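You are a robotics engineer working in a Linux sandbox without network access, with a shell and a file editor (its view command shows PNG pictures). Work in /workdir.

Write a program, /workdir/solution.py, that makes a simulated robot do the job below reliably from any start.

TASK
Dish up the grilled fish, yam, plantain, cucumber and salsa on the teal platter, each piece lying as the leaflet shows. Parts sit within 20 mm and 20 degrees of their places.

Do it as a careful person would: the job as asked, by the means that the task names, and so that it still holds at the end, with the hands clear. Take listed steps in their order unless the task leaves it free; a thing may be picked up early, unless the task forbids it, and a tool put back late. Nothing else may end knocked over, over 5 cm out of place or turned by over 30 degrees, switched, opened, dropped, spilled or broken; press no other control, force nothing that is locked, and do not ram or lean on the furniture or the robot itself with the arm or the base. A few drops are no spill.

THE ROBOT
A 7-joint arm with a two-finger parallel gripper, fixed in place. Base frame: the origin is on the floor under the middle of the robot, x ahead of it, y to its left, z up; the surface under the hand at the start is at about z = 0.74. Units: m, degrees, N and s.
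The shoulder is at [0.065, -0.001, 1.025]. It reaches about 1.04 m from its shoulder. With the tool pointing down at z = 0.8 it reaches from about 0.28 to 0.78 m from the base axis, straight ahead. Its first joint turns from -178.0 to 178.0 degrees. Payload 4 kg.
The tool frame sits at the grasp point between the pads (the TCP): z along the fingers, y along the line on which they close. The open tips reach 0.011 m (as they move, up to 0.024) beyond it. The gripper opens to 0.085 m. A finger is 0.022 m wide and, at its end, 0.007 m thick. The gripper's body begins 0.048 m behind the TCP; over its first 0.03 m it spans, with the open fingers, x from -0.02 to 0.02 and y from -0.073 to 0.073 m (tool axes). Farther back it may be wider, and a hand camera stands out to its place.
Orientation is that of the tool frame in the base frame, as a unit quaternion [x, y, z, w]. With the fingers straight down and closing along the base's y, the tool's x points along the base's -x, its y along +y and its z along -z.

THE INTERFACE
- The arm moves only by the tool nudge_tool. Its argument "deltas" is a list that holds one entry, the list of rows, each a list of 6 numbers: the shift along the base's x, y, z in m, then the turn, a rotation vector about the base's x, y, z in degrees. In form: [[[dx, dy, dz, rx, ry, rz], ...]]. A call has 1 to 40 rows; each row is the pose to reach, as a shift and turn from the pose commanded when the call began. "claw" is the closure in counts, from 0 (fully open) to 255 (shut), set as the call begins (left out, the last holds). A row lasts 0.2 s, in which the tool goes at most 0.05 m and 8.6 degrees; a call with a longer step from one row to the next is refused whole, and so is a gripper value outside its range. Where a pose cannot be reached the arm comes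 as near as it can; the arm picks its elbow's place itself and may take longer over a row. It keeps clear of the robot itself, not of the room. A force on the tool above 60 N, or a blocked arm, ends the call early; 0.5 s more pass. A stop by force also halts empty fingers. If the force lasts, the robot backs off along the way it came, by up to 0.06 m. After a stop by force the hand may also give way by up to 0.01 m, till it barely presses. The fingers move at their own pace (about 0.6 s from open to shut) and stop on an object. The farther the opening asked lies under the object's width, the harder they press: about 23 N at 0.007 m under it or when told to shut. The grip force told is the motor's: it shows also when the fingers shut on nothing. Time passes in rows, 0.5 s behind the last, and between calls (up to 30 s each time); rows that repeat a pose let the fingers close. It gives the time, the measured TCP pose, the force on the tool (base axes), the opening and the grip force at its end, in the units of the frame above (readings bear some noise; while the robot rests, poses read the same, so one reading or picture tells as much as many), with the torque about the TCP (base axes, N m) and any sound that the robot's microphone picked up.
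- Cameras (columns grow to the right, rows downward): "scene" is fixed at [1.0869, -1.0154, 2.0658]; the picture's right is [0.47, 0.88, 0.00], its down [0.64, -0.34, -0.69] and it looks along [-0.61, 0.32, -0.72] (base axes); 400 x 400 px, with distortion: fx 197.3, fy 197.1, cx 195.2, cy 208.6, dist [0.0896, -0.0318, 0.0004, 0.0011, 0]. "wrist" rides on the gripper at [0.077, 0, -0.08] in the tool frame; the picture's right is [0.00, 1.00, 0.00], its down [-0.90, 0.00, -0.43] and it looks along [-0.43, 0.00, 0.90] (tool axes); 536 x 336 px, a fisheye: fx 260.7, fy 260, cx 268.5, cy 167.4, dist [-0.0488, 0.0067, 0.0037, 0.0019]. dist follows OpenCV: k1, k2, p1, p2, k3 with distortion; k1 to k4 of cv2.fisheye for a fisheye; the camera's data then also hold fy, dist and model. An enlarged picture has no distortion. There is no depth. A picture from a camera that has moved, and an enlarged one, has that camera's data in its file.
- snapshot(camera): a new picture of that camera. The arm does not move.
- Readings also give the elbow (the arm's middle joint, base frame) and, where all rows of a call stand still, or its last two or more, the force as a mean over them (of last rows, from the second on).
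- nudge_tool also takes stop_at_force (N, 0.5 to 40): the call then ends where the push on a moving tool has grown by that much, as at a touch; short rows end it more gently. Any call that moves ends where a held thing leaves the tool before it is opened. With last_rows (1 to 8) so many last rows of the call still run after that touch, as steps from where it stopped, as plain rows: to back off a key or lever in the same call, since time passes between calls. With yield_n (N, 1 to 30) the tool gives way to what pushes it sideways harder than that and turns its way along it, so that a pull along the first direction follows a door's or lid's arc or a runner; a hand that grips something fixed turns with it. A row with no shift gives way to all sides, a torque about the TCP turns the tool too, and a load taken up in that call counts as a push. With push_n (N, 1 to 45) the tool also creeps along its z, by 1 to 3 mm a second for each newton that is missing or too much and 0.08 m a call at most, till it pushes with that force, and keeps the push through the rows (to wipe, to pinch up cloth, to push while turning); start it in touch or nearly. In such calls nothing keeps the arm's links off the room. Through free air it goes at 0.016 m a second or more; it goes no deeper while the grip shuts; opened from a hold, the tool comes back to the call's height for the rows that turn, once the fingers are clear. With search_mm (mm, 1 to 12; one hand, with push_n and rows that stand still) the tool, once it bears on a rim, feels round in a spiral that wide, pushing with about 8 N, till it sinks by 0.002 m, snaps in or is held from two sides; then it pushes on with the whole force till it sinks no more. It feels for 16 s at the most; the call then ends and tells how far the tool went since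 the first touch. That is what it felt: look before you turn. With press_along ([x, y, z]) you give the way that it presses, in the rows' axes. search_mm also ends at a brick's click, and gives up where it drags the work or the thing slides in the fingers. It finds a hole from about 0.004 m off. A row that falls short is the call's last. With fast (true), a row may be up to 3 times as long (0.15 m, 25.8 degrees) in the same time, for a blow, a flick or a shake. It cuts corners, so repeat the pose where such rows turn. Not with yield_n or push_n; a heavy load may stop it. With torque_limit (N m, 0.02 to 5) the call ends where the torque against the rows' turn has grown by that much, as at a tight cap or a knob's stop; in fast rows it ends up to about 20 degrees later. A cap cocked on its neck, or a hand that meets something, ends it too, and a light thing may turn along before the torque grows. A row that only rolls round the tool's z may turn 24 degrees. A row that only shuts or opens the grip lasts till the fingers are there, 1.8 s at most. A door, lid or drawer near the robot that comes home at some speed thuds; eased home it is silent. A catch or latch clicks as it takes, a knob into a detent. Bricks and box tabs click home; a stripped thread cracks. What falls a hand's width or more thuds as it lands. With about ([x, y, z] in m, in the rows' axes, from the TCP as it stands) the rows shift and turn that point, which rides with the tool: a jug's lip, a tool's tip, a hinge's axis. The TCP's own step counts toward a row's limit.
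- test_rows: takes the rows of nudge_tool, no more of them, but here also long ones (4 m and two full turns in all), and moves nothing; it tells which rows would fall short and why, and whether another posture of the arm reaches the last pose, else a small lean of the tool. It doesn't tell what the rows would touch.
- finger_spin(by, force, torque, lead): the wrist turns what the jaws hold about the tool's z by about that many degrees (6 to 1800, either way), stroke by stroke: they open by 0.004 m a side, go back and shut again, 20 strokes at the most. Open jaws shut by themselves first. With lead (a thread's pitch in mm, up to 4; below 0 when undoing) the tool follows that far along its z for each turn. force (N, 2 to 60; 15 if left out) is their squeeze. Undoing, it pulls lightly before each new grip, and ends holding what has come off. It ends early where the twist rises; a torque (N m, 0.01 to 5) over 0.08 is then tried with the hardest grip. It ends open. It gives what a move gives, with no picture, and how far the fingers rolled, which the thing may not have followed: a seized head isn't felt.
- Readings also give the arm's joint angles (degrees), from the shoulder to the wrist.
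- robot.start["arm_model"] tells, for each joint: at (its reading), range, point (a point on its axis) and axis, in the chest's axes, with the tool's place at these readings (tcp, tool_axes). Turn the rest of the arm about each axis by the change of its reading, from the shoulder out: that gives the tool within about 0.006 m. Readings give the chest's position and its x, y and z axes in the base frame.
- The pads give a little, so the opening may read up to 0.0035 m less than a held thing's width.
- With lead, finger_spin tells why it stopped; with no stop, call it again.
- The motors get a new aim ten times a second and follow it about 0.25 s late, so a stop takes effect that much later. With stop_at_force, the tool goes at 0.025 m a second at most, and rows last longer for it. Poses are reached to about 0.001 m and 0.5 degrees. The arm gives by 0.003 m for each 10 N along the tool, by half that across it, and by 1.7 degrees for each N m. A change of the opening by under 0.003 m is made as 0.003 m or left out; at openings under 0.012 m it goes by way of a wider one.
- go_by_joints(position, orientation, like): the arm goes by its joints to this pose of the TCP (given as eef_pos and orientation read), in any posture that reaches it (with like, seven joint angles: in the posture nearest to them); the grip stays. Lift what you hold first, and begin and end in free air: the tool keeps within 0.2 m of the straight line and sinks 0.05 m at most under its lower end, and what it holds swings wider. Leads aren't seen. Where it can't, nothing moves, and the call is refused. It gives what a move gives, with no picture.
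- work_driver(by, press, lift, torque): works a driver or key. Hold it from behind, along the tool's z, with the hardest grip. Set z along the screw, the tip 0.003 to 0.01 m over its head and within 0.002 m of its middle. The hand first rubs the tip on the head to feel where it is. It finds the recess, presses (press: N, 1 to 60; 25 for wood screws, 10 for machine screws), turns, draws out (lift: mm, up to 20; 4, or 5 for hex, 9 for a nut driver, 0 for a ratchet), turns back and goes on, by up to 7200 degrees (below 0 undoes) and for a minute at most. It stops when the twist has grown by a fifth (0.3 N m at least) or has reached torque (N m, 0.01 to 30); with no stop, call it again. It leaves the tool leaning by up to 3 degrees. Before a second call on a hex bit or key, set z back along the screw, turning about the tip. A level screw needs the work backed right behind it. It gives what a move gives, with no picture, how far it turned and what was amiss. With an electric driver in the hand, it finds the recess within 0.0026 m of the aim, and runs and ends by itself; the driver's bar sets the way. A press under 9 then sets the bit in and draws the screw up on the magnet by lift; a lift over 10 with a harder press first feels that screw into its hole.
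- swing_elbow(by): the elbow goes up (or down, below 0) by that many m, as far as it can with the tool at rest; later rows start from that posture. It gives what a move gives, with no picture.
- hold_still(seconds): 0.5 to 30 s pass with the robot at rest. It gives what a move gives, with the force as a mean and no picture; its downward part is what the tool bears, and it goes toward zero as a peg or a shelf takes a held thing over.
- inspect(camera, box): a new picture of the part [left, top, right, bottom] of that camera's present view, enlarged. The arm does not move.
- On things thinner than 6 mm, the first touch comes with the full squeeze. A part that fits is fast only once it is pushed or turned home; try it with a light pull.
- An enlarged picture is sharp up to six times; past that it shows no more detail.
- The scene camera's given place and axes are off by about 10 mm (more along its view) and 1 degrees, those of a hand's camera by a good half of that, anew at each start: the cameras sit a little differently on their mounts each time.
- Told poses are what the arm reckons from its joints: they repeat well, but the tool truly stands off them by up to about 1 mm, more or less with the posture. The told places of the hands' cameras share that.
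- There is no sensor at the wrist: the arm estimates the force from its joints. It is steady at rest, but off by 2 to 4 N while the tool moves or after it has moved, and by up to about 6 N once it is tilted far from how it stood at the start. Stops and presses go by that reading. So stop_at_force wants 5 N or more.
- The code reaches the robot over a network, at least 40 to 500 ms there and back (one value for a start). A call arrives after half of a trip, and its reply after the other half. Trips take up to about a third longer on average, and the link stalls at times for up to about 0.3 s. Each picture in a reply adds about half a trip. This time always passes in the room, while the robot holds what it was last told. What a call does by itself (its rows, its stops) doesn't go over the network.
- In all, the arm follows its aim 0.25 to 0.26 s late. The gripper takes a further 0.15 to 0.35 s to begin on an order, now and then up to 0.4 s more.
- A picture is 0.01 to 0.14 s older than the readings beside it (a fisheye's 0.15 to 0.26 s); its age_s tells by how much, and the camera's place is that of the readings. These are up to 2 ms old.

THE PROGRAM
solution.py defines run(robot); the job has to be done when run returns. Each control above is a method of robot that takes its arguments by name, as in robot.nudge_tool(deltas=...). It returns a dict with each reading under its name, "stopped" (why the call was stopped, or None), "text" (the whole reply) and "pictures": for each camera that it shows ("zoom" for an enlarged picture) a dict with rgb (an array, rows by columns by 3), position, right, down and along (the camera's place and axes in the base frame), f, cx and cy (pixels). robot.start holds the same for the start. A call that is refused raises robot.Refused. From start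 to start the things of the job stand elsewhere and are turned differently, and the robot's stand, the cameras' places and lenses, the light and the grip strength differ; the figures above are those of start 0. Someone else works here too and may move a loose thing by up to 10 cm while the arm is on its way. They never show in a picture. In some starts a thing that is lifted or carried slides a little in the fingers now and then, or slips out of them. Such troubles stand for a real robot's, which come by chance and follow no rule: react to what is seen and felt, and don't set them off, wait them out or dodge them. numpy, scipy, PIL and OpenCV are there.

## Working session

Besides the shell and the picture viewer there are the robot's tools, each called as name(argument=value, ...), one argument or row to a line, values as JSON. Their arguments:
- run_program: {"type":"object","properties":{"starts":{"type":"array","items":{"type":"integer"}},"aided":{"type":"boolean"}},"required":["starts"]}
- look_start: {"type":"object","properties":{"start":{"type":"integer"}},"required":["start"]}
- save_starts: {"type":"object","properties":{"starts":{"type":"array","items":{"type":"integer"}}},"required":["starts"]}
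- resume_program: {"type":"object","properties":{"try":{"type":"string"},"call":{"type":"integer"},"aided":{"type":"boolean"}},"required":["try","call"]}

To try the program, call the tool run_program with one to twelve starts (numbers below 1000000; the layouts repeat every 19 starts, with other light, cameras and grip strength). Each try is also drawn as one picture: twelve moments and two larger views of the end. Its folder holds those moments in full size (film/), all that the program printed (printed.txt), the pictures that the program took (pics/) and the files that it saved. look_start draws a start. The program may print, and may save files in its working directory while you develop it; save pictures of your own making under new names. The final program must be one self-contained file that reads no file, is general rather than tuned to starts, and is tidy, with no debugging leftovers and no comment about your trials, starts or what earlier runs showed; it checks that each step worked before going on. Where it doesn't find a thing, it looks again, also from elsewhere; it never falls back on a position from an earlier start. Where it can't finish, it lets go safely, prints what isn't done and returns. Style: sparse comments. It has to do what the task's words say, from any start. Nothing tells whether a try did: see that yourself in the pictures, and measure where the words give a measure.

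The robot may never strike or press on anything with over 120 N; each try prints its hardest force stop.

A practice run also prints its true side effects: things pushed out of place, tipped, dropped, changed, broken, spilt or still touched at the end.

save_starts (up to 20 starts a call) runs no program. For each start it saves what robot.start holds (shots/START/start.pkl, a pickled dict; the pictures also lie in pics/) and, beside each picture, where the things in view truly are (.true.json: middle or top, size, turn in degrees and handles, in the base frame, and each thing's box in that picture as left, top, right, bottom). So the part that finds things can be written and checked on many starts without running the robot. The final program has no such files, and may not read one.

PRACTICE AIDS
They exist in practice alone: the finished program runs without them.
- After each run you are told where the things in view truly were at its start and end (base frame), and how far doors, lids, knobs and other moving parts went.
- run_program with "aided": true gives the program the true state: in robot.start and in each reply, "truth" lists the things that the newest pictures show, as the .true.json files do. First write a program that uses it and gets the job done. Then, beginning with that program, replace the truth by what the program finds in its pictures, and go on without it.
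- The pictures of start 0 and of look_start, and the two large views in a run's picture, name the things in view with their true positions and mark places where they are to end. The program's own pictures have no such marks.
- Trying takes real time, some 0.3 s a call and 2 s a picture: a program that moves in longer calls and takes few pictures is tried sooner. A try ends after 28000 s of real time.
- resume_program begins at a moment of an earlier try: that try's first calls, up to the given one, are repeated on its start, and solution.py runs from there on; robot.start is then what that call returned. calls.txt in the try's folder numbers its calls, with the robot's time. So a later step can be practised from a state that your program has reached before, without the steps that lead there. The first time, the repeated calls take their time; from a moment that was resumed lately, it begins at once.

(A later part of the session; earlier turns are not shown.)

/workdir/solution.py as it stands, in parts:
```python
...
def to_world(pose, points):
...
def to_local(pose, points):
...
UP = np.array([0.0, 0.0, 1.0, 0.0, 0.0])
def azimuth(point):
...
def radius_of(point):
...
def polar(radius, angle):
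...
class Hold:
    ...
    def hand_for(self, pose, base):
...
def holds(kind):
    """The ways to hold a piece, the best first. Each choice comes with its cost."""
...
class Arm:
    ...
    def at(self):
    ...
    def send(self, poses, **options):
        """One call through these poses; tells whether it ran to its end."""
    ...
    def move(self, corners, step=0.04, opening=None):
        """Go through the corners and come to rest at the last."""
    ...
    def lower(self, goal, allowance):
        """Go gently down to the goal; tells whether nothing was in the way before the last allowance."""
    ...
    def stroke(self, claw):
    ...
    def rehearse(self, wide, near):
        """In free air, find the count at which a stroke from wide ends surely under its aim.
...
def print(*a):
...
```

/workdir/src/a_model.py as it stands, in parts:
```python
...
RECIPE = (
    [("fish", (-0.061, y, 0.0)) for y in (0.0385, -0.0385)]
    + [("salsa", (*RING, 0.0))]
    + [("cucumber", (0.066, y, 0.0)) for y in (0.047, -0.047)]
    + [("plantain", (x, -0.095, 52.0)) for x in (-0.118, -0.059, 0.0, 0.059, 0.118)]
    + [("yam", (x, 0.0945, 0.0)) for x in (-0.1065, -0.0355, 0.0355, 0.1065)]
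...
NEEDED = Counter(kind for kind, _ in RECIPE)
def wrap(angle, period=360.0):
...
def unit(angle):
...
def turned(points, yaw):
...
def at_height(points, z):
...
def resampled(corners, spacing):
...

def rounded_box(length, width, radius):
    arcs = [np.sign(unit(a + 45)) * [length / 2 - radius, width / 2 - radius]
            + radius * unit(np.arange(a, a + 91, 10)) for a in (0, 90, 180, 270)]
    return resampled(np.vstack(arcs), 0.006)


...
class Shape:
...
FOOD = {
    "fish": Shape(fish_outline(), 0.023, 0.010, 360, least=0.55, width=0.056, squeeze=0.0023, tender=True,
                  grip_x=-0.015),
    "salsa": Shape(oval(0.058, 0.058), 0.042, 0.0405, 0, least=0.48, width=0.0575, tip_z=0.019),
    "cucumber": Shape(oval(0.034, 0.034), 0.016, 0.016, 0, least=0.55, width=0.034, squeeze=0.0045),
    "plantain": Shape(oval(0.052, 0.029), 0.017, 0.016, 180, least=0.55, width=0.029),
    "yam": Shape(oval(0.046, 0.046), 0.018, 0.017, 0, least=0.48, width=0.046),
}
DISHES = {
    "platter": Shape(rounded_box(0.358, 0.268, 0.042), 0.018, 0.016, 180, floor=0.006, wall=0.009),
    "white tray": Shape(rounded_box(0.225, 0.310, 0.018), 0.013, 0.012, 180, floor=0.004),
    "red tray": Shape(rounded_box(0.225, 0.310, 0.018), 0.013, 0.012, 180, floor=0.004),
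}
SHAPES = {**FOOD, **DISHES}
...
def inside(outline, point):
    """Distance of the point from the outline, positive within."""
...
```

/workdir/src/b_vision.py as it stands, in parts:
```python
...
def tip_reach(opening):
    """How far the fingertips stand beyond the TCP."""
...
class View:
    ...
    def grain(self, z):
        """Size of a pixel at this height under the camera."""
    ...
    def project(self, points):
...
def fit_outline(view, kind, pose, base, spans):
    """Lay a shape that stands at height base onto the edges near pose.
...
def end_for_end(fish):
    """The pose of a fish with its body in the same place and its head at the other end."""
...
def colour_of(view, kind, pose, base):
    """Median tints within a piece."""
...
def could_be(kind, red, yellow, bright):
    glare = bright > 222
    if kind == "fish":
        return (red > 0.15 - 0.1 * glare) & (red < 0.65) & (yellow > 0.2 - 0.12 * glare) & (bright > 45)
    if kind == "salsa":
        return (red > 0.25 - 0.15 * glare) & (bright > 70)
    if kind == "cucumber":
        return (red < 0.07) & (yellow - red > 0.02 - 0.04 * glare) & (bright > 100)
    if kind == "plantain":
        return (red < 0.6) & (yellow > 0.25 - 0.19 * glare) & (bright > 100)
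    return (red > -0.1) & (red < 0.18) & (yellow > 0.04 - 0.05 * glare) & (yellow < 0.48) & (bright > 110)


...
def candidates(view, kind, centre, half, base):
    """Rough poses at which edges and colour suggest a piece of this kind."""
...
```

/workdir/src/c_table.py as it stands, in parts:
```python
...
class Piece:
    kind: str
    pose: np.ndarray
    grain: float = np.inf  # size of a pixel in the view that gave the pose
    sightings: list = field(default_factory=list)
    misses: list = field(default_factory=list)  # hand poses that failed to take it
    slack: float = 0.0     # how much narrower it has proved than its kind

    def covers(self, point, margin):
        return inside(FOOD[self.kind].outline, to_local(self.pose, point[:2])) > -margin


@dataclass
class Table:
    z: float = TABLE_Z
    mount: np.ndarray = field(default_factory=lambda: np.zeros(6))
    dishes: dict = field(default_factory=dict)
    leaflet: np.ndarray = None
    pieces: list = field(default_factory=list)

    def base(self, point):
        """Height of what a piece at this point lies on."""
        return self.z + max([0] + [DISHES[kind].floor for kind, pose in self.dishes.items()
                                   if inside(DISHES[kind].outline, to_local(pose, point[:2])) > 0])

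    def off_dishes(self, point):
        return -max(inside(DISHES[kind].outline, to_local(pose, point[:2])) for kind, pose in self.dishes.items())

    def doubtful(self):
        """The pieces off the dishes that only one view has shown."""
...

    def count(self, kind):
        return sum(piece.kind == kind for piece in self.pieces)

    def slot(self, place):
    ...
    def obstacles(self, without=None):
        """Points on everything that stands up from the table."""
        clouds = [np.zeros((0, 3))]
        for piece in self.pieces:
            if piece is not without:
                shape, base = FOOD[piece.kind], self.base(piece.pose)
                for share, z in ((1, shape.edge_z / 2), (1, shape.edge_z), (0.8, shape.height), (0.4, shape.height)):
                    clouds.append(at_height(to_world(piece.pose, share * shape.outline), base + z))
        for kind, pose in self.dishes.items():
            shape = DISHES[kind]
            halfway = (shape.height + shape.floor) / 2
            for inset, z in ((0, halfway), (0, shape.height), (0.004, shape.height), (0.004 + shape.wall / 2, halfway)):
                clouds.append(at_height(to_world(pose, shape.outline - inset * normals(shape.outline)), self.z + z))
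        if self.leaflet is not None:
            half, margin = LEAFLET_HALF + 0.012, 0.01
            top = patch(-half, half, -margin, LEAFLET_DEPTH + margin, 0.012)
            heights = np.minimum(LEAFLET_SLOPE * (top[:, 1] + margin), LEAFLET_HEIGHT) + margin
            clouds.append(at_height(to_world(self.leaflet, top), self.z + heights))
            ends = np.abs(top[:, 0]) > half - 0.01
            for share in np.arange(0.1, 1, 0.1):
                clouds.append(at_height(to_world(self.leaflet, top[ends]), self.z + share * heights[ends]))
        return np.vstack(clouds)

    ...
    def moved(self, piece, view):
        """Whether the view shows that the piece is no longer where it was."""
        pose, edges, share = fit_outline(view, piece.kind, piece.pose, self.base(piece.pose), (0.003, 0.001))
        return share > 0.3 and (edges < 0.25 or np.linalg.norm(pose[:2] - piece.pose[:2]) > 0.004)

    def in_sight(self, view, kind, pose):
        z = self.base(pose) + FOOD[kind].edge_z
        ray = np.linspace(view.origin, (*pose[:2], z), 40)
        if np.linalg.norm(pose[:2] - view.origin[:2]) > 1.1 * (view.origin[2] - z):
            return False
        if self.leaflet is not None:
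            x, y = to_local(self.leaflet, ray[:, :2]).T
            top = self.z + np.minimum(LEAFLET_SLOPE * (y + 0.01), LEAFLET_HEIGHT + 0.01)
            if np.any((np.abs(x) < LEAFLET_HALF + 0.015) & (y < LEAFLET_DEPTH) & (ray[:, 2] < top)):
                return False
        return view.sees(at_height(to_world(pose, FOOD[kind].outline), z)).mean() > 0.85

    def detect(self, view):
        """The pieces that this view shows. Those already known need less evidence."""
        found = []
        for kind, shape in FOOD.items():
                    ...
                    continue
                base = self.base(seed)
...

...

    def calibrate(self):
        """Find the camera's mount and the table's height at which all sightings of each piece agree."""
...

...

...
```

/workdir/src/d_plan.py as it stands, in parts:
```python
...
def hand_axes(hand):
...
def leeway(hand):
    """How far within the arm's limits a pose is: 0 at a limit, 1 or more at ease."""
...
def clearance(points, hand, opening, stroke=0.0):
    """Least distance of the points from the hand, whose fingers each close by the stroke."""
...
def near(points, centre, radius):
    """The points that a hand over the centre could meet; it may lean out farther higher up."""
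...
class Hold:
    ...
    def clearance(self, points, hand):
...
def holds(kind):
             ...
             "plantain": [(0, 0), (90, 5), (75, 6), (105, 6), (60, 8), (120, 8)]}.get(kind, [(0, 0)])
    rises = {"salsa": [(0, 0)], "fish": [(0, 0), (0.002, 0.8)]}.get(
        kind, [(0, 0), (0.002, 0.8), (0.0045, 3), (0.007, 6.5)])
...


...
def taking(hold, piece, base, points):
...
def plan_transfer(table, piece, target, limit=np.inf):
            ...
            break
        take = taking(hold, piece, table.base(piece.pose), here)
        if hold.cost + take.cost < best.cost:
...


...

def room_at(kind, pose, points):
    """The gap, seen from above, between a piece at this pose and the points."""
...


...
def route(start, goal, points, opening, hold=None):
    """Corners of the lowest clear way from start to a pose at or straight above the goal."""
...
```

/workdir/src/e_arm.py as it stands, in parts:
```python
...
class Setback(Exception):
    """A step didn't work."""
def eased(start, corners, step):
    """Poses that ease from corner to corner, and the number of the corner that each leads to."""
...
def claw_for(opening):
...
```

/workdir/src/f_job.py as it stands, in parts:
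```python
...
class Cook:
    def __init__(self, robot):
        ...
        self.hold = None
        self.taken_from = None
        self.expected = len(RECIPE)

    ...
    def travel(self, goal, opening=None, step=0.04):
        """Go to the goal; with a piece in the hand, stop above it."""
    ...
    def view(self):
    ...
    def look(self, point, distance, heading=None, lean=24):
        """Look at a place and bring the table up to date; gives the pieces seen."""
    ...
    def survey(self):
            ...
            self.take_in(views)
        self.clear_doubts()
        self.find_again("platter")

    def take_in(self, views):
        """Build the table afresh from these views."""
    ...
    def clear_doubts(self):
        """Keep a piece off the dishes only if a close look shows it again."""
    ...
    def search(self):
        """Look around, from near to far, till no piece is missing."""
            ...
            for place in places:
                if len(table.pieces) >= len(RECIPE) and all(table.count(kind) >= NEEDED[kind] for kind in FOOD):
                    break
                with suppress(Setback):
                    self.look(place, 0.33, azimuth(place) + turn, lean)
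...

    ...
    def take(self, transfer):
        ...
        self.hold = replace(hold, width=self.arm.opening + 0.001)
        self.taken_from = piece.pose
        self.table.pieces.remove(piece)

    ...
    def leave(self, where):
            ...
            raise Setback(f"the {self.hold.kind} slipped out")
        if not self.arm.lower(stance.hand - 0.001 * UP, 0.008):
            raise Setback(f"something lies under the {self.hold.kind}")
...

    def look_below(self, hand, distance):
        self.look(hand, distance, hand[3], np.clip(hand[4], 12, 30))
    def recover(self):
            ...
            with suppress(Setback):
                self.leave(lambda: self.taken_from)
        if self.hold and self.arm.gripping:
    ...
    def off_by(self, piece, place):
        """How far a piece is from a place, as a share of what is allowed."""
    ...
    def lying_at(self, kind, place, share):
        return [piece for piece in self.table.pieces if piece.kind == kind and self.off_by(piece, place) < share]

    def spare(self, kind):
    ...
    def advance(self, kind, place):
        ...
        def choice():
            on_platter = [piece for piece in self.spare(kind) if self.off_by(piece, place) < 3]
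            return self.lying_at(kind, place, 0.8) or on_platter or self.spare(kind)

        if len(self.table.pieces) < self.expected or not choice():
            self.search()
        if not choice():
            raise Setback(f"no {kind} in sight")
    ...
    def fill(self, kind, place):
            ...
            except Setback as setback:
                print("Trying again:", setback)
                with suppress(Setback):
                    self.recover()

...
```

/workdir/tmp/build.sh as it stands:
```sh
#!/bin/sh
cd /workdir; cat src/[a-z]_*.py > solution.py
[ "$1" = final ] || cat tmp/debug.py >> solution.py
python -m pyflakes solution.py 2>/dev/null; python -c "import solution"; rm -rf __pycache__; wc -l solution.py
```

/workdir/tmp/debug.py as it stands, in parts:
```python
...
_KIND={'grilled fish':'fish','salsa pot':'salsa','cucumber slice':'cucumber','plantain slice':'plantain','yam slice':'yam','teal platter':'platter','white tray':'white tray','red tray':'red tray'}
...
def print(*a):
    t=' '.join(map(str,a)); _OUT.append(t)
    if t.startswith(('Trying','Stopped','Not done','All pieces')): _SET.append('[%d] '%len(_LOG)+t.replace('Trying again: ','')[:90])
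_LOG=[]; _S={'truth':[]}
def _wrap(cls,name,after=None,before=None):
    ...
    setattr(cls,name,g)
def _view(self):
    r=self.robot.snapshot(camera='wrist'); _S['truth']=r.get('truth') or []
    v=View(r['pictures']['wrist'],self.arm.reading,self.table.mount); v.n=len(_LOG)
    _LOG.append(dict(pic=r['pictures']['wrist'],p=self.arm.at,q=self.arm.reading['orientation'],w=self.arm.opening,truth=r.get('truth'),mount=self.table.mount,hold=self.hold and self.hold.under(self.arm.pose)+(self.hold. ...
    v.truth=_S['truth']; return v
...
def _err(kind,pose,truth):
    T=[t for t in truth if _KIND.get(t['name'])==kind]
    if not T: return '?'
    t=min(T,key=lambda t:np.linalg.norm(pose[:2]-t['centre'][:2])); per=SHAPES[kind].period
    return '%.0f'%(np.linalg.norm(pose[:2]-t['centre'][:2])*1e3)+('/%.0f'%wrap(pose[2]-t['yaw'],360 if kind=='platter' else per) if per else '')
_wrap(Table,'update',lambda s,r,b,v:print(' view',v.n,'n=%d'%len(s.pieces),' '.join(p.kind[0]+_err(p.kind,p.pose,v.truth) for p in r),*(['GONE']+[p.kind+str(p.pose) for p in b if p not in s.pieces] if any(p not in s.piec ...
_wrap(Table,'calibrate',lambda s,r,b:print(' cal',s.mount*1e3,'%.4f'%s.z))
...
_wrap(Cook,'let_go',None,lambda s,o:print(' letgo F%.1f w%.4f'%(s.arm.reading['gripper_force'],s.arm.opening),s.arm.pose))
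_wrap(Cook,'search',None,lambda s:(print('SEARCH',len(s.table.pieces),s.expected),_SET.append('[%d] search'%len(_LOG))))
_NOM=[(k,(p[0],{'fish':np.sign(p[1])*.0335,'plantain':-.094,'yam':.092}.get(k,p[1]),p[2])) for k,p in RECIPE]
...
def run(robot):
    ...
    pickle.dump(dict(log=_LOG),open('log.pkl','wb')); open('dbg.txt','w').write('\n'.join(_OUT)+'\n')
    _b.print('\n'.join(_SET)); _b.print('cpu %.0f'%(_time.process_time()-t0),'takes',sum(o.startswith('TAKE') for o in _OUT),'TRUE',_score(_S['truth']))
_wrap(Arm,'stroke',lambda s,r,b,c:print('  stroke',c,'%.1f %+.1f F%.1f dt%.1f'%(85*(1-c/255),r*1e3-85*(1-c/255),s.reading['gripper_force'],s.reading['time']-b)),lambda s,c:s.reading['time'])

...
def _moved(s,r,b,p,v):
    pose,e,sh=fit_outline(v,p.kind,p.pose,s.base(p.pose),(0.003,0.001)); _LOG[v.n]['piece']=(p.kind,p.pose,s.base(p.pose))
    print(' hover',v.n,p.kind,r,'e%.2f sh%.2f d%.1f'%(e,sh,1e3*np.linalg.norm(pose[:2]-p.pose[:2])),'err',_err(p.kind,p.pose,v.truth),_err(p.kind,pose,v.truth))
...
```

View /workdir/tmp/m.png

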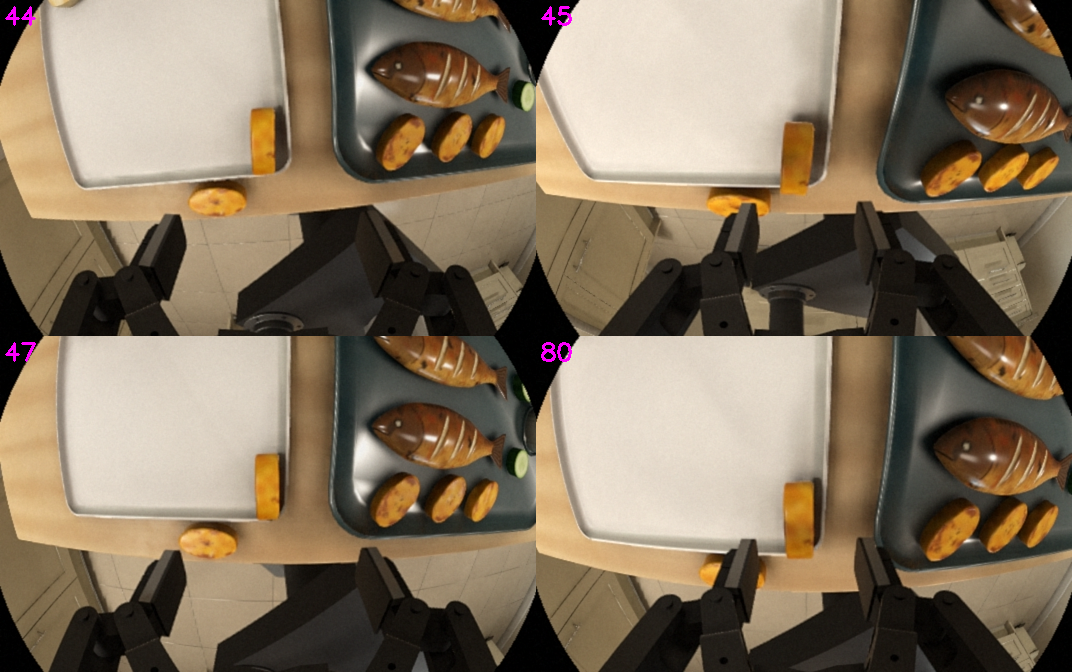

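View /workdir/tmp/l.png

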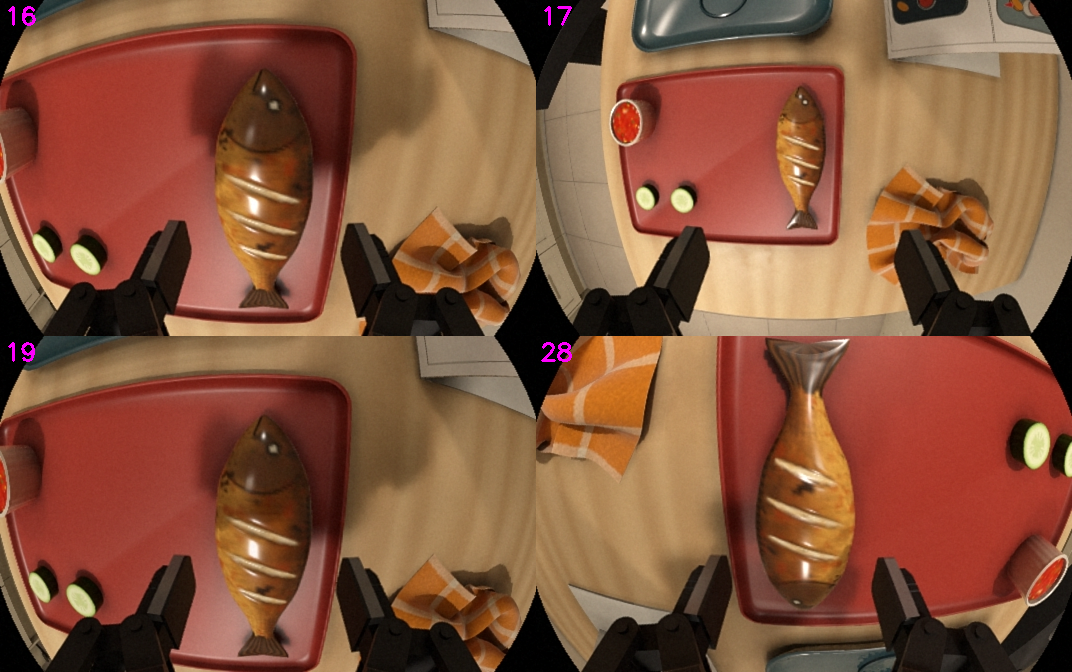

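```bash
cd /workdir; grep -n -v "F0\.[0-9] dt\|locate" runs/041_start10/dbg.txt | awk '/TAKE.*plantain/{f=1} f' | cut -c1-200 | sed -n 1,10p; cat > tmp/exp.py <<'E'
def run(robot):
    arm=Arm(robot); out=[]
    def fish(pose):
        return min((t for t in robot.snapshot(camera='wrist')['truth'] if t['name']=='grilled fish'),key=lambda t:np.linalg.norm(pose[:2]-t['centre'][:2]))
    t=max((t for t in robot.start['truth'] if t['name']=='grilled fish'),key=lambda t:radius_of(np.array(t['centre'])))
    pose=np.r_[t['centre'][:2],t['yaw']]; H=holds('fish')
    first=True
    for turn,lean,gx,speed in [(180,6,0,.03),(180,6,0,.005),(180,0,0,.03),(180,12,0,.03),(180,6,.005,.03),(180,6,-.005,.03),(180,6,.01,.03),(180,6,0,.03),(0,0,0,.03),(0,6,0,.03),(0,6,0,.005),(0,12,0,.03),(0,6,.005,.03),(0,6,-.005,.03)]:
        hold=[h for h in H if h.lean==lean and h.pose[2]==turn][0]
        h=hold.hand_for(np.r_[to_world(pose,[gx,0]),pose[2]],.744)
        if first: arm.move([np.r_[polar(.5,azimuth(arm.at)),.92,arm.pose[3:]],np.r_[polar(.5,azimuth(h)),.92,h[3:]]],opening=.066); first=False
        arm.move([np.r_[h[:2],arm.at[2],h[3:]],h+.04*UP],opening=.066)
        c=arm.rehearse(57,94); arm.lower(h,.002); arm.stroke(c); F=arm.reading['gripper_force']; w=arm.opening
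        try: arm.move([h+.033*UP],speed); ok='up'
        except Setback: ok='LEFT%.0f'%((arm.at[2]-h[2])*1e3)
        F2=arm.reading['gripper_force']; t=fish(pose); d=to_local(pose,t['centre'][:2])*1e3
        s='%d l%d gx%.0f v%.0f c%d %.1f@%.1f %s F%.1f d%.0f,%.0f z%.0f T%d'%(turn,lean,gx*1e3,speed*1e3,c,w*1e3,F,ok,F2,*d,t['centre'][2]*1e3-755.5,t['tilt'])
        if ok=='up':
            arm.reading=robot.hold_still(seconds=6); t=fish(pose); s+=' > z%.0f T%d'%(t['centre'][2]*1e3-755.5,t['tilt'])
            with suppress(Setback): arm.lower(h,.008)
        arm.stroke(57); arm.move([h+.05*UP]); t=fish(pose); pose=np.r_[t['centre'][:2],t['yaw']]
        print(s)
E
cat src/[a-z]_*.py tmp/exp.py > solution.py
```

```text
139:TAKE t=373 plantain [ 0.0795  0.4493 61.1018] cost 1.6 hold [0. 0. 0.] 0 0.0 hand [ 0.0795  0.4493  0.772  61.1018  0.    ] open 0.0490
140: hover 30 plantain False e0.76 sh1.00 d0.3 err 2/2 1/-1
141: lower True [ 0.0252  0.1327 -0.0057] False
142:  stroke 178 25.7 +3.1 F10.3 dt1.5
143: held w0.0288 F10.3
144: SHORT [ 0.1722  0.3496  0.8048 29.3236 -0.0529] [0.2379 0.2788 0.805  6.4115 0.    ] [59.1, 31.8, -17.3, 119.9, 17.5, 30.4, -59.8] stopped in row 13: the held thing left the tool; the commanded p
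145:Trying again: the arm stopped short (stopped in row 13: the held thing left the tool; the commanded pose is now the measured one)
146: view 31 n=14 p1/1 c1 y1 f3/1 p1/1 p2/1 f3/0 p2/1 p4/10
147: view 32 n=14 p1/1 p3/1 y2 y2 p2/-2 p2/-1
148:TAKE t=401 plantain [  0.1604   0.504  137.2037] cost 1.6 hold [0. 0. 0.] 0 0.0 hand [  0.1604   0.504    0.772  137.2037   0.    ] open 0.0490
```

run_program(
  starts=[11],
  aided=true,
)

```text
start 11: the program ran to its end; ended at 486 s after 242 calls; force stops 0; side effects: none; picture: runs/042_start11/film.png
truly, at the start (base frame, m): teal platter middle [0.348, 0.361, 0.749], turned -45.0 degrees; grilled fish middle [0.648, 0.201, 0.755], turned -45.0 degrees; grilled fish middle [0.591, 0.144, 0.755], turned -45.0 degrees; yam slice middle [0.247, 0.757, 0.749], turned -39.0 degrees; yam slice middle [0.106, 0.646, 0.753], turned -45.0 degrees; yam slice middle [0.17, 0.583, 0.753], turned -45.0 degrees; plantain slice middle [0.042, 0.607, 0.752], turned 45.0 degrees; plantain slice middle [0.086, 0.563, 0.752], turned 45.0 degrees; plantain slice middle [0.089, 0.468, 0.752], turned 141.0 degrees; plantain slice middle [0.009, 0.542, 0.752], turned -45.0 degrees; plantain slice middle [-0.005, 0.463, 0.748], turned 146.0 degrees; salsa pot middle [0.455, 0.088, 0.765], turned 101.0 degrees; white tray middle [0.112, 0.588, 0.746], turned -45.0 degrees
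truly, at the end (base frame, m): teal platter middle [0.348, 0.361, 0.749], turned -45.0 degrees; grilled fish middle [0.647, 0.201, 0.755], turned -46.0 degrees; grilled fish middle [0.591, 0.144, 0.755], turned -45.0 degrees; cucumber slice middle [0.576, 0.057, 0.752], turned -45.0 degrees; cucumber slice middle [0.532, 0.013, 0.752], turned -45.0 degrees; salsa pot middle [0.455, 0.088, 0.765], turned 101.0 degrees; red tray middle [0.574, 0.126, 0.746], turned -45.0 degrees; orange napkin middle [0.876, 0.275, 0.759], its own corners [[0.895, 0.344, 0.758], [1.004, 0.281, 0.761], [0.947, 0.176, 0.741], [0.747, 0.295, 0.741]], 38% lying open; fish platter leaflet middle [0.547, 0.579, 0.873], turned -44.0 degrees
180 l6 gx0 v30 c93 55.2@3.1 up F1.8 d0,0 z32 T0 > z32 T0
180 l6 gx0 v5 c93 55.2@2.5 up F2.5 d0,0 z34 T1 > z32 T1
180 l0 gx0 v30 c93 54.8@2.7 up F3.3 d0,0 z32 T1 > z32 T1
180 l12 gx0 v30 c93 54.8@2.9 up F2.7 d1,-1 z32 T1 > z32 T1
180 l6 gx5 v30 c94 54.8@2.7 up F2.5 d1,-1 z32 T1 > z32 T1
180 l6 gx-5 v30 c94 54.8@3.1 up F2.6 d1,-1 z32 T0 > z32 T0
180 l6 gx10 v30 c94 54.8@3.0 up F3.2 d0,0 z34 T0 > z32 T0
180 l6 gx0 v30 c94 54.8@3.6 up F2.3 d0,0 z32 T1 > z32 T1
0 l0 gx0 v30 c94 54.8@3.4 up F3.1 d0,0 z32 T0 > z32 T0
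0 l6 gx0 v30 c94 54.8@3.1 up F2.9 d0,0 z32 T0 > z32 T0
0 l6 gx0 v5 c94 54.8@2.4 up F2.7 d0,0 z32 T1 > z32 T1
0 l12 gx0 v30 c94 54.8@3.0 up F3.1 d-1,-1 z32 T0 > z32 T0
0 l6 gx5 v30 c94 54.8@2.7 up F2.7 d-1,-1 z32 T1 > z32 T1
0 l6 gx-5 v30 c94 54.8@3.1 up F2.6 d-1,-0 z32 T0 > z32 T0
```

```bash
cd /workdir; awk '$2>240 && $2<285' runs/041_start11/calls.txt | tr '\n' ';'; echo; grep -A22 -m1 "TAKE t=245" runs/041_start11/dbg.txt | cut -c1-330
```

```text
72 242.5 s nudge_tool;73 244.8 s nudge_tool;74 245.1 s snapshot;75 249.0 s nudge_tool;76 250.4 s nudge_tool;77 251.9 s nudge_tool;78 253.2 s nudge_tool;79 254.6 s nudge_tool;80 256.1 s nudge_tool;81 257.6 s nudge_tool;82 259.0 s nudge_tool;83 260.5 s nudge_tool;84 260.9 s snapshot;85 264.5 s nudge_tool;86 265.9 s nudge_tool;87 267.3 s nudge_tool;88 269.3 s nudge_tool;89 272.4 s nudge_tool;90 272.7 s snapshot;91 277.3 s nudge_tool;92 277.6 s snapshot;93 281.5 s nudge_tool;94 282.9 s nudge_tool;95 284.2 s nudge_tool;
TAKE t=245 fish [  0.649    0.2012 314.7163] cost 7.5 hold [ -0.0134   0.     180.    ] 6 1.2 hand [  0.6396   0.2107   0.772  134.7163   6.    ] open 0.0700
  stroke 92 54.3 -0.0 F0.1 dt1.4
  stroke 45 70.0 +0.4 F0.2 dt1.5
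  stroke 93 54.0 +0.3 F0.1 dt1.3
  stroke 45 70.0 +0.4 F0.0 dt1.4
  stroke 94 53.7 +0.6 F0.1 dt1.5
  stroke 45 70.0 +0.4 F0.1 dt1.5
  stroke 95 53.3 -0.1 F0.1 dt1.4
  stroke 45 70.0 +0.4 F0.0 dt1.5
 hover 16 fish False e0.79 sh0.88 d0.5 err 1/-0 1/-0
 lower True [ 0.4961  0.1625 -0.3697] False
  stroke 95 53.3 +1.0 F3.3 dt1.4
 held w0.0543 F3.3
 SHORT [  0.6404   0.2115   0.7927 134.7833   5.9167] [  0.2681   0.3867   0.805  135.5539   6.    ] [6.5, 60.6, -26.2, 60.0, 19.0, 66.0, 105.9] stopped in row 3: the held thing left the tool; the commanded pose is now the measured one
Trying again: the arm stopped short (stopped in row 3: the held thing left the tool; the commanded pose is now the measured one)
 view 17 n=14 c1 c1 s1 f1/-0
 view 18 n=14 c2 f1/-0
TAKE t=277 fish [  0.6497   0.2028 315.6033] cost 8.2 hold [ -0.0116   0.     180.    ] 12 1.7 hand [  0.6414   0.211    0.7728 135.6033  12.    ] open 0.0660
  stroke 92 54.3 -0.0 F0.1 dt1.4
  stroke 57 66.0 +0.4 F0.1 dt1.3
  stroke 93 54.0 +0.3 F0.0 dt1.4
  stroke 57 66.0 +0.4 F0.1 dt1.5
  stroke 94 53.7 +0.6 F0.0 dt1.5
```

```bash
cd /workdir; cat > tmp/exp.py <<'E'
def run(robot):
    arm=Arm(robot); h=arm.pose; pose=h
    def fish():
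        t=min((t for t in robot.snapshot(camera='wrist')['truth'] if t['name']=='grilled fish'),key=lambda t:np.linalg.norm(pose[:2]-t['centre'][:2]))
        return '%s T%d'%(np.round(t['centre'],4),t['tilt'])
    print(h.round(4),fish(),arm.reading['ft_force'])
    for dz in (2,4,7,10,15,22,33):
        ok=arm.send([h+dz*.001*UP]*2); print(dz,ok,arm.opening,arm.reading['gripper_force'],arm.reading['ft_force'],fish())
E
cat src/[a-z]_*.py tmp/exp.py > solution.py
```

```text
(no output)
```

resume_program(
  try="041_start11",
  call=86,
  aided=true,
)

```text
start 11: the program ran to its end; ended at 279 s after 15 calls; force stops 0; side effects: none; picture: runs/043_start11/film.png
truly, at the start (base frame, m): teal platter middle [0.348, 0.361, 0.749], turned -45.0 degrees; grilled fish middle [0.648, 0.201, 0.755], turned -45.0 degrees; grilled fish middle [0.591, 0.144, 0.755], turned -45.0 degrees; yam slice middle [0.247, 0.757, 0.749], turned -39.0 degrees; yam slice middle [0.106, 0.646, 0.753], turned -45.0 degrees; yam slice middle [0.17, 0.583, 0.753], turned -45.0 degrees; plantain slice middle [0.042, 0.607, 0.752], turned 45.0 degrees; plantain slice middle [0.086, 0.563, 0.752], turned 45.0 degrees; plantain slice middle [0.089, 0.468, 0.752], turned 141.0 degrees; plantain slice middle [0.009, 0.542, 0.752], turned -45.0 degrees; plantain slice middle [-0.005, 0.463, 0.748], turned 146.0 degrees; salsa pot middle [0.455, 0.088, 0.765], turned 101.0 degrees; white tray middle [0.112, 0.588, 0.746], turned -45.0 degrees
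truly, at the end (base frame, m): teal platter middle [0.348, 0.361, 0.749], turned -45.0 degrees; grilled fish middle [0.649, 0.202, 0.755], turned -44.0 degrees; grilled fish middle [0.332, 0.433, 0.757], turned -45.0 degrees; cucumber slice middle [0.576, 0.057, 0.752], turned -45.0 degrees; cucumber slice middle [0.532, 0.013, 0.752], turned -45.0 degrees; salsa pot middle [0.455, 0.088, 0.765], turned 101.0 degrees; red tray middle [0.574, 0.126, 0.746], turned -45.0 degrees; orange napkin middle [0.876, 0.275, 0.759], its own corners [[0.895, 0.344, 0.758], [1.004, 0.281, 0.761], [0.947, 0.176, 0.741], [0.747, 0.295, 0.741]], 38% lying open; fish platter leaflet middle [0.547, 0.579, 0.873], turned -44.0 degrees
[  0.64     0.2109   0.7723 134.7887   5.8728] [0.649 0.201 0.756] T3 [1.1, 2.7, 1.4]
2 True 0.0539 1.5 [1.7, 3.2, 0.2] [0.648 0.201 0.756] T6
4 False 0.0532 0.4 [0.3, 1.1, -0.2] [0.649 0.202 0.755] T0
7 True 0.0532 0.1 [1.1, 1.7, 0.9] [0.649 0.202 0.755] T0
10 True 0.0532 0.1 [1.0, 1.0, -0.2] [0.649 0.202 0.755] T0
15 True 0.0532 0.1 [2.3, -2.0, 1.2] [0.649 0.202 0.755] T0
22 True 0.0532 0.1 [0.4, 0.1, -1.6] [0.649 0.202 0.755] T0
33 True 0.0532 0.2 [-0.8, -0.1, -1.9] [0.649 0.202 0.755] T0
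```

```bash
cd /workdir; cat > tmp/exp.py <<'E'
def run(robot):
    arm=Arm(robot); out=[]
    def fish(pose):
        return min((t for t in robot.snapshot(camera='wrist')['truth'] if t['name']=='grilled fish'),key=lambda t:np.linalg.norm(pose[:2]-t['centre'][:2]))
    t=max((t for t in robot.start['truth'] if t['name']=='grilled fish'),key=lambda t:radius_of(np.array(t['centre'])))
    print(t)
    pose=np.r_[t['centre'][:2],t['yaw']]; H=holds('fish')
    first=True
    for lean,dz in [(6,.001),(6,-.002),(6,.003),(0,.001),(18,.001),(18,-.002)]:
      s='l%d dz%.0f: '%(lean,dz*1e3)
      for dy in (.002,-.002,.001,-.001):
        hold=[h for h in H if h.lean==lean and h.pose[2]==180][0]
        h=hold.hand_for(np.r_[to_world(pose,[0,dy]),pose[2]],.744+dz)
        if first: arm.move([np.r_[polar(.5,azimuth(arm.at)),.92,arm.pose[3:]],np.r_[polar(.5,azimuth(h)),.92,h[3:]]],opening=.066); first=False
        arm.move([np.r_[h[:2],arm.at[2],h[3:]],h+.04*UP],opening=.066)
        c=arm.rehearse(57,94); arm.lower(h,.002); arm.stroke(c); F=arm.reading['gripper_force']; w=arm.opening; t0=fish(pose)
        try: arm.move([h+.033*UP],.03); ok='up'
        except Setback: ok='LEFT'
        F2=arm.reading['gripper_force']
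        s+='| dy%.0f %.1f@%.1f T%d %s F%.1f '%(dy*1e3,w*1e3,F,t0['tilt'],ok,F2)
        if ok=='up':
            with suppress(Setback): arm.move([h+.001*UP],.015)
        arm.stroke(57); arm.move([h+.05*UP]); t=fish(pose); pose=np.r_[t['centre'][:2],t['yaw']]
      print(s)
E
cat src/[a-z]_*.py tmp/exp.py > solution.py
```

```text
(no output)
```

run_program(
  starts=[11],
  aided=true,
)

```text
start 11: the program ran to its end; ended at 589 s after 354 calls; force stops 0; side effects: none; picture: runs/044_start11/film.png
truly, at the start (base frame, m): teal platter middle [0.348, 0.361, 0.749], turned -45.0 degrees; grilled fish middle [0.648, 0.201, 0.755], turned -45.0 degrees; grilled fish middle [0.591, 0.144, 0.755], turned -45.0 degrees; yam slice middle [0.247, 0.757, 0.749], turned -39.0 degrees; yam slice middle [0.106, 0.646, 0.753], turned -45.0 degrees; yam slice middle [0.17, 0.583, 0.753], turned -45.0 degrees; plantain slice middle [0.042, 0.607, 0.752], turned 45.0 degrees; plantain slice middle [0.086, 0.563, 0.752], turned 45.0 degrees; plantain slice middle [0.089, 0.468, 0.752], turned 141.0 degrees; plantain slice middle [0.009, 0.542, 0.752], turned -45.0 degrees; plantain slice middle [-0.005, 0.463, 0.748], turned 146.0 degrees; salsa pot middle [0.455, 0.088, 0.765], turned 101.0 degrees; white tray middle [0.112, 0.588, 0.746], turned -45.0 degrees
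truly, at the end (base frame, m): teal platter middle [0.348, 0.361, 0.749], turned -45.0 degrees; grilled fish middle [0.642, 0.197, 0.755], turned -45.0 degrees; grilled fish middle [0.591, 0.144, 0.755], turned -45.0 degrees; cucumber slice middle [0.576, 0.057, 0.752], turned -45.0 degrees; cucumber slice middle [0.532, 0.013, 0.752], turned -45.0 degrees; salsa pot middle [0.455, 0.088, 0.765], turned 101.0 degrees; red tray middle [0.574, 0.126, 0.746], turned -45.0 degrees; orange napkin middle [0.876, 0.275, 0.759], its own corners [[0.895, 0.344, 0.758], [1.004, 0.281, 0.761], [0.947, 0.176, 0.741], [0.747, 0.295, 0.741]], 38% lying open; fish platter leaflet middle [0.547, 0.579, 0.873], turned -44.0 degrees
{'name': 'grilled fish', 'centre': [0.648, 0.201, 0.755], 'size': [0.175, 0.057, 0.023], 'yaw': -45.0, 'tilt': 0, 'foot_top_z': [0.744, 0.767]}
l6 dz1: | dy2 55.2@3.4 T5 LEFT F0.0 | dy-2 55.2@3.1 T1 up F2.2 | dy1 55.2@2.6 T1 up F2.7 | dy-1 55.2@3.0 T1 up F2.7 
l6 dz-2: | dy2 54.8@2.5 T1 up F2.9 | dy-2 54.8@2.8 T0 up F3.2 | dy1 54.8@2.8 T1 up F3.0 | dy-1 54.8@2.8 T1 up F2.4 
l6 dz3: | dy2 54.3@2.7 T4 LEFT F0.1 | dy-2 54.3@2.8 T4 LEFT F0.1 | dy1 54.8@3.2 T3 LEFT F0.1 | dy-1 54.3@2.6 T2 LEFT F0.0 
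l0 dz1: | dy2 54.8@3.0 T1 up F3.2 | dy-2 54.8@3.2 T0 up F3.0 | dy1 54.8@3.3 T1 up F3.0 | dy-1 54.8@2.7 T1 up F3.3 
l18 dz1: | dy2 54.8@3.5 T2 up F3.0 | dy-2 54.8@3.6 T2 up F2.7 | dy1 54.8@3.3 T1 up F2.8 | dy-1 54.8@3.3 T1 up F2.8 
l18 dz-2: | dy2 54.8@3.1 T1 up F3.0 | dy-2 54.8@2.7 T0 up F3.0 | dy1 54.8@3.1 T1 up F3.0 | dy-1 54.8@3.0 T1 up F2.9
```

```bash
cd /workdir; python - <<'E'
def sub(f,a,b,n=1):
    s=open(f).read(); assert s.count(a)==n,(f,a,s.count(a)); open(f,'w').write(s.replace(a,b))
M,V,T,P,A,J=['src/'+x for x in 'a_model.py b_vision.py c_table.py d_plan.py e_arm.py f_job.py'.split()]
sub(M,'grip_x=-0.015),','grip_x=-0.015, tip_z=0.002),')
sub(M,'''least=0.48, width=0.046),
}
''','''least=0.48, width=0.046),
    "cucumber on edge": Shape(rounded_box(0.034, 0.016, 0.001, 0.002), 0.034, 0.026, 180, least=0.6),
    "plantain on edge": Shape(rounded_box(0.052, 0.017, 0.001, 0.002), 0.029, 0.022, 180, least=0.6),
    "yam on edge": Shape(rounded_box(0.046, 0.018, 0.001, 0.002), 0.046, 0.035, 180, least=0.6),
}
ON_EDGE = " on edge"
''')
sub(M,'def rounded_box(length, width, radius):','def rounded_box(length, width, radius, spacing=0.006):')
sub(M,'resampled(np.vstack(arcs), 0.006)','resampled(np.vstack(arcs), spacing)')
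sub(P,'"fish": [(0, 0), (0.002, 0.8)]','"fish": [(0, 0), (0.002, 2)]')
sub(V,'''    if kind == "cucumber":
''','''    if kind == "cucumber on edge":
        return (red < 0.03) & (yellow > 0.05) & (bright < 110)
    if kind == "cucumber":
''')
sub(V,'''    if kind == "plantain":
        return''','''    if kind.startswith("plantain"):
        return''')
sub(T,'''    slack: float = 0.0     # how much narrower it has proved than its kind
''','''    slack: float = 0.0     # how much narrower it has proved than its kind
    lift: float = 0.0      # how high it has come to lie on something else

    @property
    def astray(self):
        return self.lift > 0 or self.kind not in NEEDED
''')
sub(T,'''    pieces: list = field(default_factory=list)

''','''    pieces: list = field(default_factory=list)
    upset: set = field(default_factory=set)  # kinds of which a piece may no longer lie flat

''')
sub(T,'''    def off_dishes(self''','''    def foot(self, piece):
        return self.base(piece.pose) + piece.lift

    def off_dishes(self''')
sub(T,'''    def count(self, kind):
        return sum(piece.kind == kind for piece in self.pieces)
''','''    def missing(self):
        return NEEDED - Counter(piece.kind.removesuffix(ON_EDGE) for piece in self.pieces)
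''')
sub(T,'shape, base = FOOD[piece.kind], self.base(piece.pose)','shape, base = FOOD[piece.kind], self.foot(piece)')
sub(T,'piece.pose, self.base(piece.pose), (0.003, 0.001))','piece.pose, self.foot(piece), (0.003, 0.001))')
s=open(T).read()
a=s.index('    def detect('); b=s.index('    def calibrate(')
s=s[:a]+'''    def seeds(self, view):
        """Pieces that this view may show, each with the evidence that it is spared."""
        forms = [(kind, 0, 0) for kind in NEEDED]
        for kind in self.upset & set(self.missing()):
            forms += [(kind, lift, 0.12) for lift in (0, 0.008, 0.016, 0.024)]
            forms += [(kind + ON_EDGE, 0, 0.12)] if kind + ON_EDGE in FOOD else []
        for kind, lift, credit in forms:
            for pose in candidates(view, kind, view.origin, 1.3 * (view.origin[2] - self.z), self.z + 0.004 + lift):
                yield Piece(kind, pose, lift=lift), credit
        for piece in self.pieces:
            yield piece, 0.12 + 0.05 * piece.astray
            if piece.lift:
                yield replace(piece, lift=0), 0

    def detect(self, view):
        """The pieces that this view shows, the surest first."""
        found = []
        for seed, credit in self.seeds(view):
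            kind, base, least = seed.kind, self.foot(seed), FOOD[seed.kind].least
            if not self.in_sight(view, seed) or self.off_dishes(seed.pose) > 0.2 or radius_of(seed.pose) < 0.17:
                continue
            pose, score, _ = fit_outline(view, kind, seed.pose, base, (0.008, 0.003, 0.001))
            if score + credit < least or not could_be(kind, *colour_of(view, kind, pose, base)):
                continue
            if kind != "fish" or score > fit_outline(view, kind, end_for_end(pose), base, (0.008, 0.002))[1]:
                found.append((score - least - 0.08 * (seed.lift > 0), Piece(kind, pose, view.grain(base), lift=seed.lift)))
        kept = []
        for _, piece in sorted(found, key=lambda item: -item[0]):
            if not any(piece.clashes(other) for other in kept):
                kept.append(piece)
        return kept

    def update(self, view):
        """Bring the pieces in line with a view; gives those that it shows."""
        shown = []
        for seen in self.detect(view):
            same = [piece for piece in self.pieces if piece.kind == seen.kind and piece not in shown
                    and np.linalg.norm(piece.pose[:2] - seen.pose[:2]) < 0.024]
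            piece = same[0] if same else seen
            if seen.grain < 1.3 * piece.grain or np.linalg.norm(piece.pose[:2] - seen.pose[:2]) > 0.004:
                piece.pose, piece.grain, piece.lift = seen.pose, seen.grain, seen.lift
            z = self.foot(seen) + FOOD[seen.kind].edge_z
            piece.sightings.append((view, view.project(at_height(seen.pose[:2], z))))
            shown.append(piece)
        self.pieces = shown + [piece for piece in self.pieces if piece not in shown
                               and not self.in_sight(view, piece) and not any(map(piece.clashes, shown))]
        strays = [piece for piece in self.pieces if piece.astray]
        self.pieces = [piece for piece in self.pieces if not piece.astray]
        for piece in strays:
            if self.missing()[piece.kind.removesuffix(ON_EDGE)]:
                self.pieces.append(piece)
        return [piece for piece in shown if piece in self.pieces]

'''+s[b:]
open(T,'w').write(s)
sub(T,'''    def covers(self, point, margin):
        return inside(FOOD[self.kind].outline, to_local(self.pose, point[:2])) > -margin
''','''    def covers(self, point):
        return inside(FOOD[self.kind].outline, to_local(self.pose, point[:2])) > -0.006

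    def clashes(self, other):
        """Whether the two can't both be there."""
        stacked = self.kind != other.kind and abs(self.lift - other.lift) > 0.005
        if stacked and np.linalg.norm(self.pose[:2] - other.pose[:2]) > 0.012:
            return False
        return self.covers(other.pose) or other.covers(self.pose)
''')
sub(T,'''    def in_sight(self, view, kind, pose):
        z = self.base(pose) + FOOD[kind].edge_z
''','''    def in_sight(self, view, piece):
        shape, pose = FOOD[piece.kind], piece.pose
        z = self.foot(piece) + shape.edge_z
''')
sub(T,'to_world(pose, FOOD[kind].outline), z)).mean() > 0.85','to_world(pose, shape.outline), z)).mean() > 0.85')
sub(P,'taking(hold, piece, table.base(piece.pose), here)','taking(hold, piece, table.foot(piece), here)')
sub(P,'''def room_at(''','''def plan_push(table, piece, ways):
    """Hand poses before and after the shut fingers have pushed the piece one of these ways, to where there is room."""
    shape, points = FOOD[piece.kind], near(table.obstacles(without=piece), piece.pose, 0.14)
    lying, tip_z = piece.kind.removesuffix(ON_EDGE), table.foot(piece) + 0.75 * shape.height
    for way in sorted(ways, key=lambda way: -room_at(lying, piece.pose + [*(0.03 * unit(way)), 0], points)):
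        behind = np.max(turned(shape.outline, piece.pose[2]) @ -unit(way))
        tips = at_height(piece.pose[:2] + np.outer([-behind - 0.022, 0.012 - behind], unit(way)), tip_z)
        for lean, turn in product((0, 12, 24, -12, 36, -24), (90, -90, 0, 180)):
            pointing = np.array([0, 0, 0, azimuth(piece.pose) + wrap(way + turn - azimuth(piece.pose)), lean])
            hands = [pointing + [*(tip - tip_reach(0) * hand_axes(pointing)[:, 2]), 0, 0] for tip in tips]
            if all(leeway(hand) > 0.2 and clearance(points, hand, 0) > 0.002 for hand in np.linspace(*hands, 4)):
                return hands
    return None


def room_at(''')
sub(J,'''if len(table.pieces) >= len(RECIPE) and all(table.count(kind) >= NEEDED[kind] for kind in FOOD):
                    break
''','''if not table.missing() or any(piece.astray for piece in table.pieces):
                    return
''')
sub(J,'''                self.clear_doubts()
        self.expected = min(len(table.pieces), len(RECIPE))
''','''                self.clear_doubts()
            table.upset.update(table.missing())
        self.lost = table.missing()
''')
sub(J,'self.expected = len(RECIPE)','self.lost = Counter()')
sub(J,'''        if len(self.table.pieces) < self.expected or not choice():
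            self.search()
''','''        if self.table.missing() - self.lost or not choice():
            self.search()
        for piece in self.table.pieces:
            if piece.kind not in NEEDED:
                return self.push(piece)
''')
sub(J,'''            return self.lying_at(kind, place, 0.8) or on_platter or self.spare(kind)
''','''            raised = [piece for piece in self.spare(kind) if piece.lift]
            return raised or self.lying_at(kind, place, 0.8) or on_platter or self.spare(kind)
''')
sub(J,'''        return [piece for piece in self.table.pieces if piece.kind == kind and self.off_by(piece, place) < share]''','''        return [piece for piece in self.table.pieces
                if piece.kind == kind and not piece.lift and self.off_by(piece, place) < share]''')
sub(J,'''    def look_below(''','''    def push(self, piece):
        """Push over a slice that stands on edge, or push a piece clear of what it lies on."""
        if piece not in self.look(piece.pose, 0.22):
            raise Setback(f"the {piece.kind} isn't where it was")
        ways = np.arange(0, 360, 30) if piece.kind in NEEDED else piece.pose[2] + np.array([90, -90])
        hands = plan_push(self.table, piece, ways)
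        if hands is None:
            raise Setback(f"no way to push the {piece.kind}")
        self.travel(hands[0] + 0.04 * UP, 0.002)
        if not self.arm.lower(hands[0], 0.004):
            raise Setback(f"something lies under the fingers at the {piece.kind}")
        self.arm.send(np.linspace(*hands, 12), stop_at_force=8)
        self.table.pieces.remove(piece)
        self.arm.move([self.arm.pose + 0.045 * UP], 0.025)
        self.look(piece.pose, 0.25)

    def look_below(''')
sub(J,'''                print("Trying again:", setback)
''','''                print("Trying again:", setback)
                self.table.upset.add(kind)
''')
sub(J,'''        self.taken_from = piece.pose
''','''        self.taken = piece
''')
sub(J,'self.taken_from = None','self.taken = None')
sub(J,'lambda: self.taken_from','lambda: self.taken.pose')
sub(J,'stance.hand - 0.001 * UP, 0.008)','stance.hand - 0.001 * UP, 0.008 + self.taken.lift)')
sub('tmp/debug.py',"(print('SEARCH',len(s.table.pieces),s.expected),","(print('SEARCH',dict(s.table.missing())),")
sub('tmp/debug.py',"T=[t for t in truth if _KIND.get(t['name'])==kind]\n    if not T: return '?'","T=[t for t in truth if _KIND.get(t['name'])==kind.removesuffix(ON_EDGE)]\n    if not T: return '?'")
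sub('tmp/debug.py',"p.kind[0]+_err(p.kind,p.pose,v.truth) for p in r","p.kind[0]+_err(p.kind,p.pose,v.truth)+('E' if p.kind not in NEEDED else '')+('L%d'%(p.lift*1e3) if p.lift else '') for p in r")
sub('tmp/debug.py',"def _view(self):\n","def _view(self):\n    if len(_LOG)>_MAXV: raise RuntimeError('too long')\n")
sub('tmp/debug.py',"tag=''))","tag='',pieces=[(p.kind,p.pose,p.lift) for p in self.table.pieces],upset=set(self.table.upset)))")
sub('tmp/debug.py',"s.base(p.pose),(0.003","s.foot(p),(0.003")
sub('tmp/debug.py',"_b.print('\\n'.join(_SET));","_b.print('; '.join(_SET)[:1500]);")
sub('tmp/debug.py',"t.replace('Trying again: ','')[:90]","t.replace('Trying again: ','').replace('the arm stopped short (stopped in ','').replace('; the commanded pose is now the measured one)','').replace('the ','')[:70]")
open('tmp/debug.py','a').write('''
_wrap(Cook,'push',None,lambda s,p:(print('PUSH',p.kind,p.pose),_SET.append('[%d] push'%len(_LOG))))
_MAXV=170
''')
open('tmp/drop.py','w').write('''
# ---- practice only: let go in mid-carry
_rng=None; _done=set(); _MAXV=260
_travel=Cook.travel
def _drop_travel(self,goal,opening=None,step=0.04):
    global _rng
    if _rng is None: _rng=np.random.default_rng(int(abs(self.robot.start['pictures']['wrist']['rgb'].sum())))
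    if self.hold and self.hold.kind in _DROP and np.linalg.norm(goal[:2]-self.arm.at[:2])>.1 and _rng.random()<_DROP[self.hold.kind] and len(_done)<9:
        way=route(self.arm.pose,goal,self.table.obstacles(),self.arm.opening,self.hold)
        if way is not None:
            poses,_=eased(self.arm.pose,way,.03); k=int(_rng.integers(len(poses)//3,len(poses)-3)); _done.add(len(_LOG)); kind=self.hold.kind
            if k<36:
                self.arm.send(poses[:k]); self.arm.send(poses[k:k+3],claw=claw_for(self.arm.opening+.012))
                T=[t for t in self.robot.snapshot(camera='wrist')['truth'] if _KIND.get(t['name'])==kind]
                t=min(T,key=lambda t:np.linalg.norm(self.arm.at[:2]-t['centre'][:2])) if T else dict(centre=[0,0,0],tilt=-1)
                raise Setback('DROP %s z%.0f T%d'%(kind[0],t['centre'][2]*1e3-740,t['tilt']))
    return _travel(self,goal,opening,step)
Cook.travel=_drop_travel
_DROP=dict(cucumber=.6,plantain=.45,yam=.5)
''')
open('tmp/build.sh','w').write('''#!/bin/sh
cd /workdir; cat src/[a-z]_*.py > solution.py
[ "$1" = final ] || cat tmp/debug.py >> solution.py
[ "$1" = drop ] && cat tmp/drop.py >> solution.py
python -m pyflakes solution.py 2>/dev/null; python -c "import solution"; rm -rf __pycache__; wc -l solution.py
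''')
E
python --version; tmp/build.sh drop
```

```text
Python 3.13.15
1473 solution.py
```

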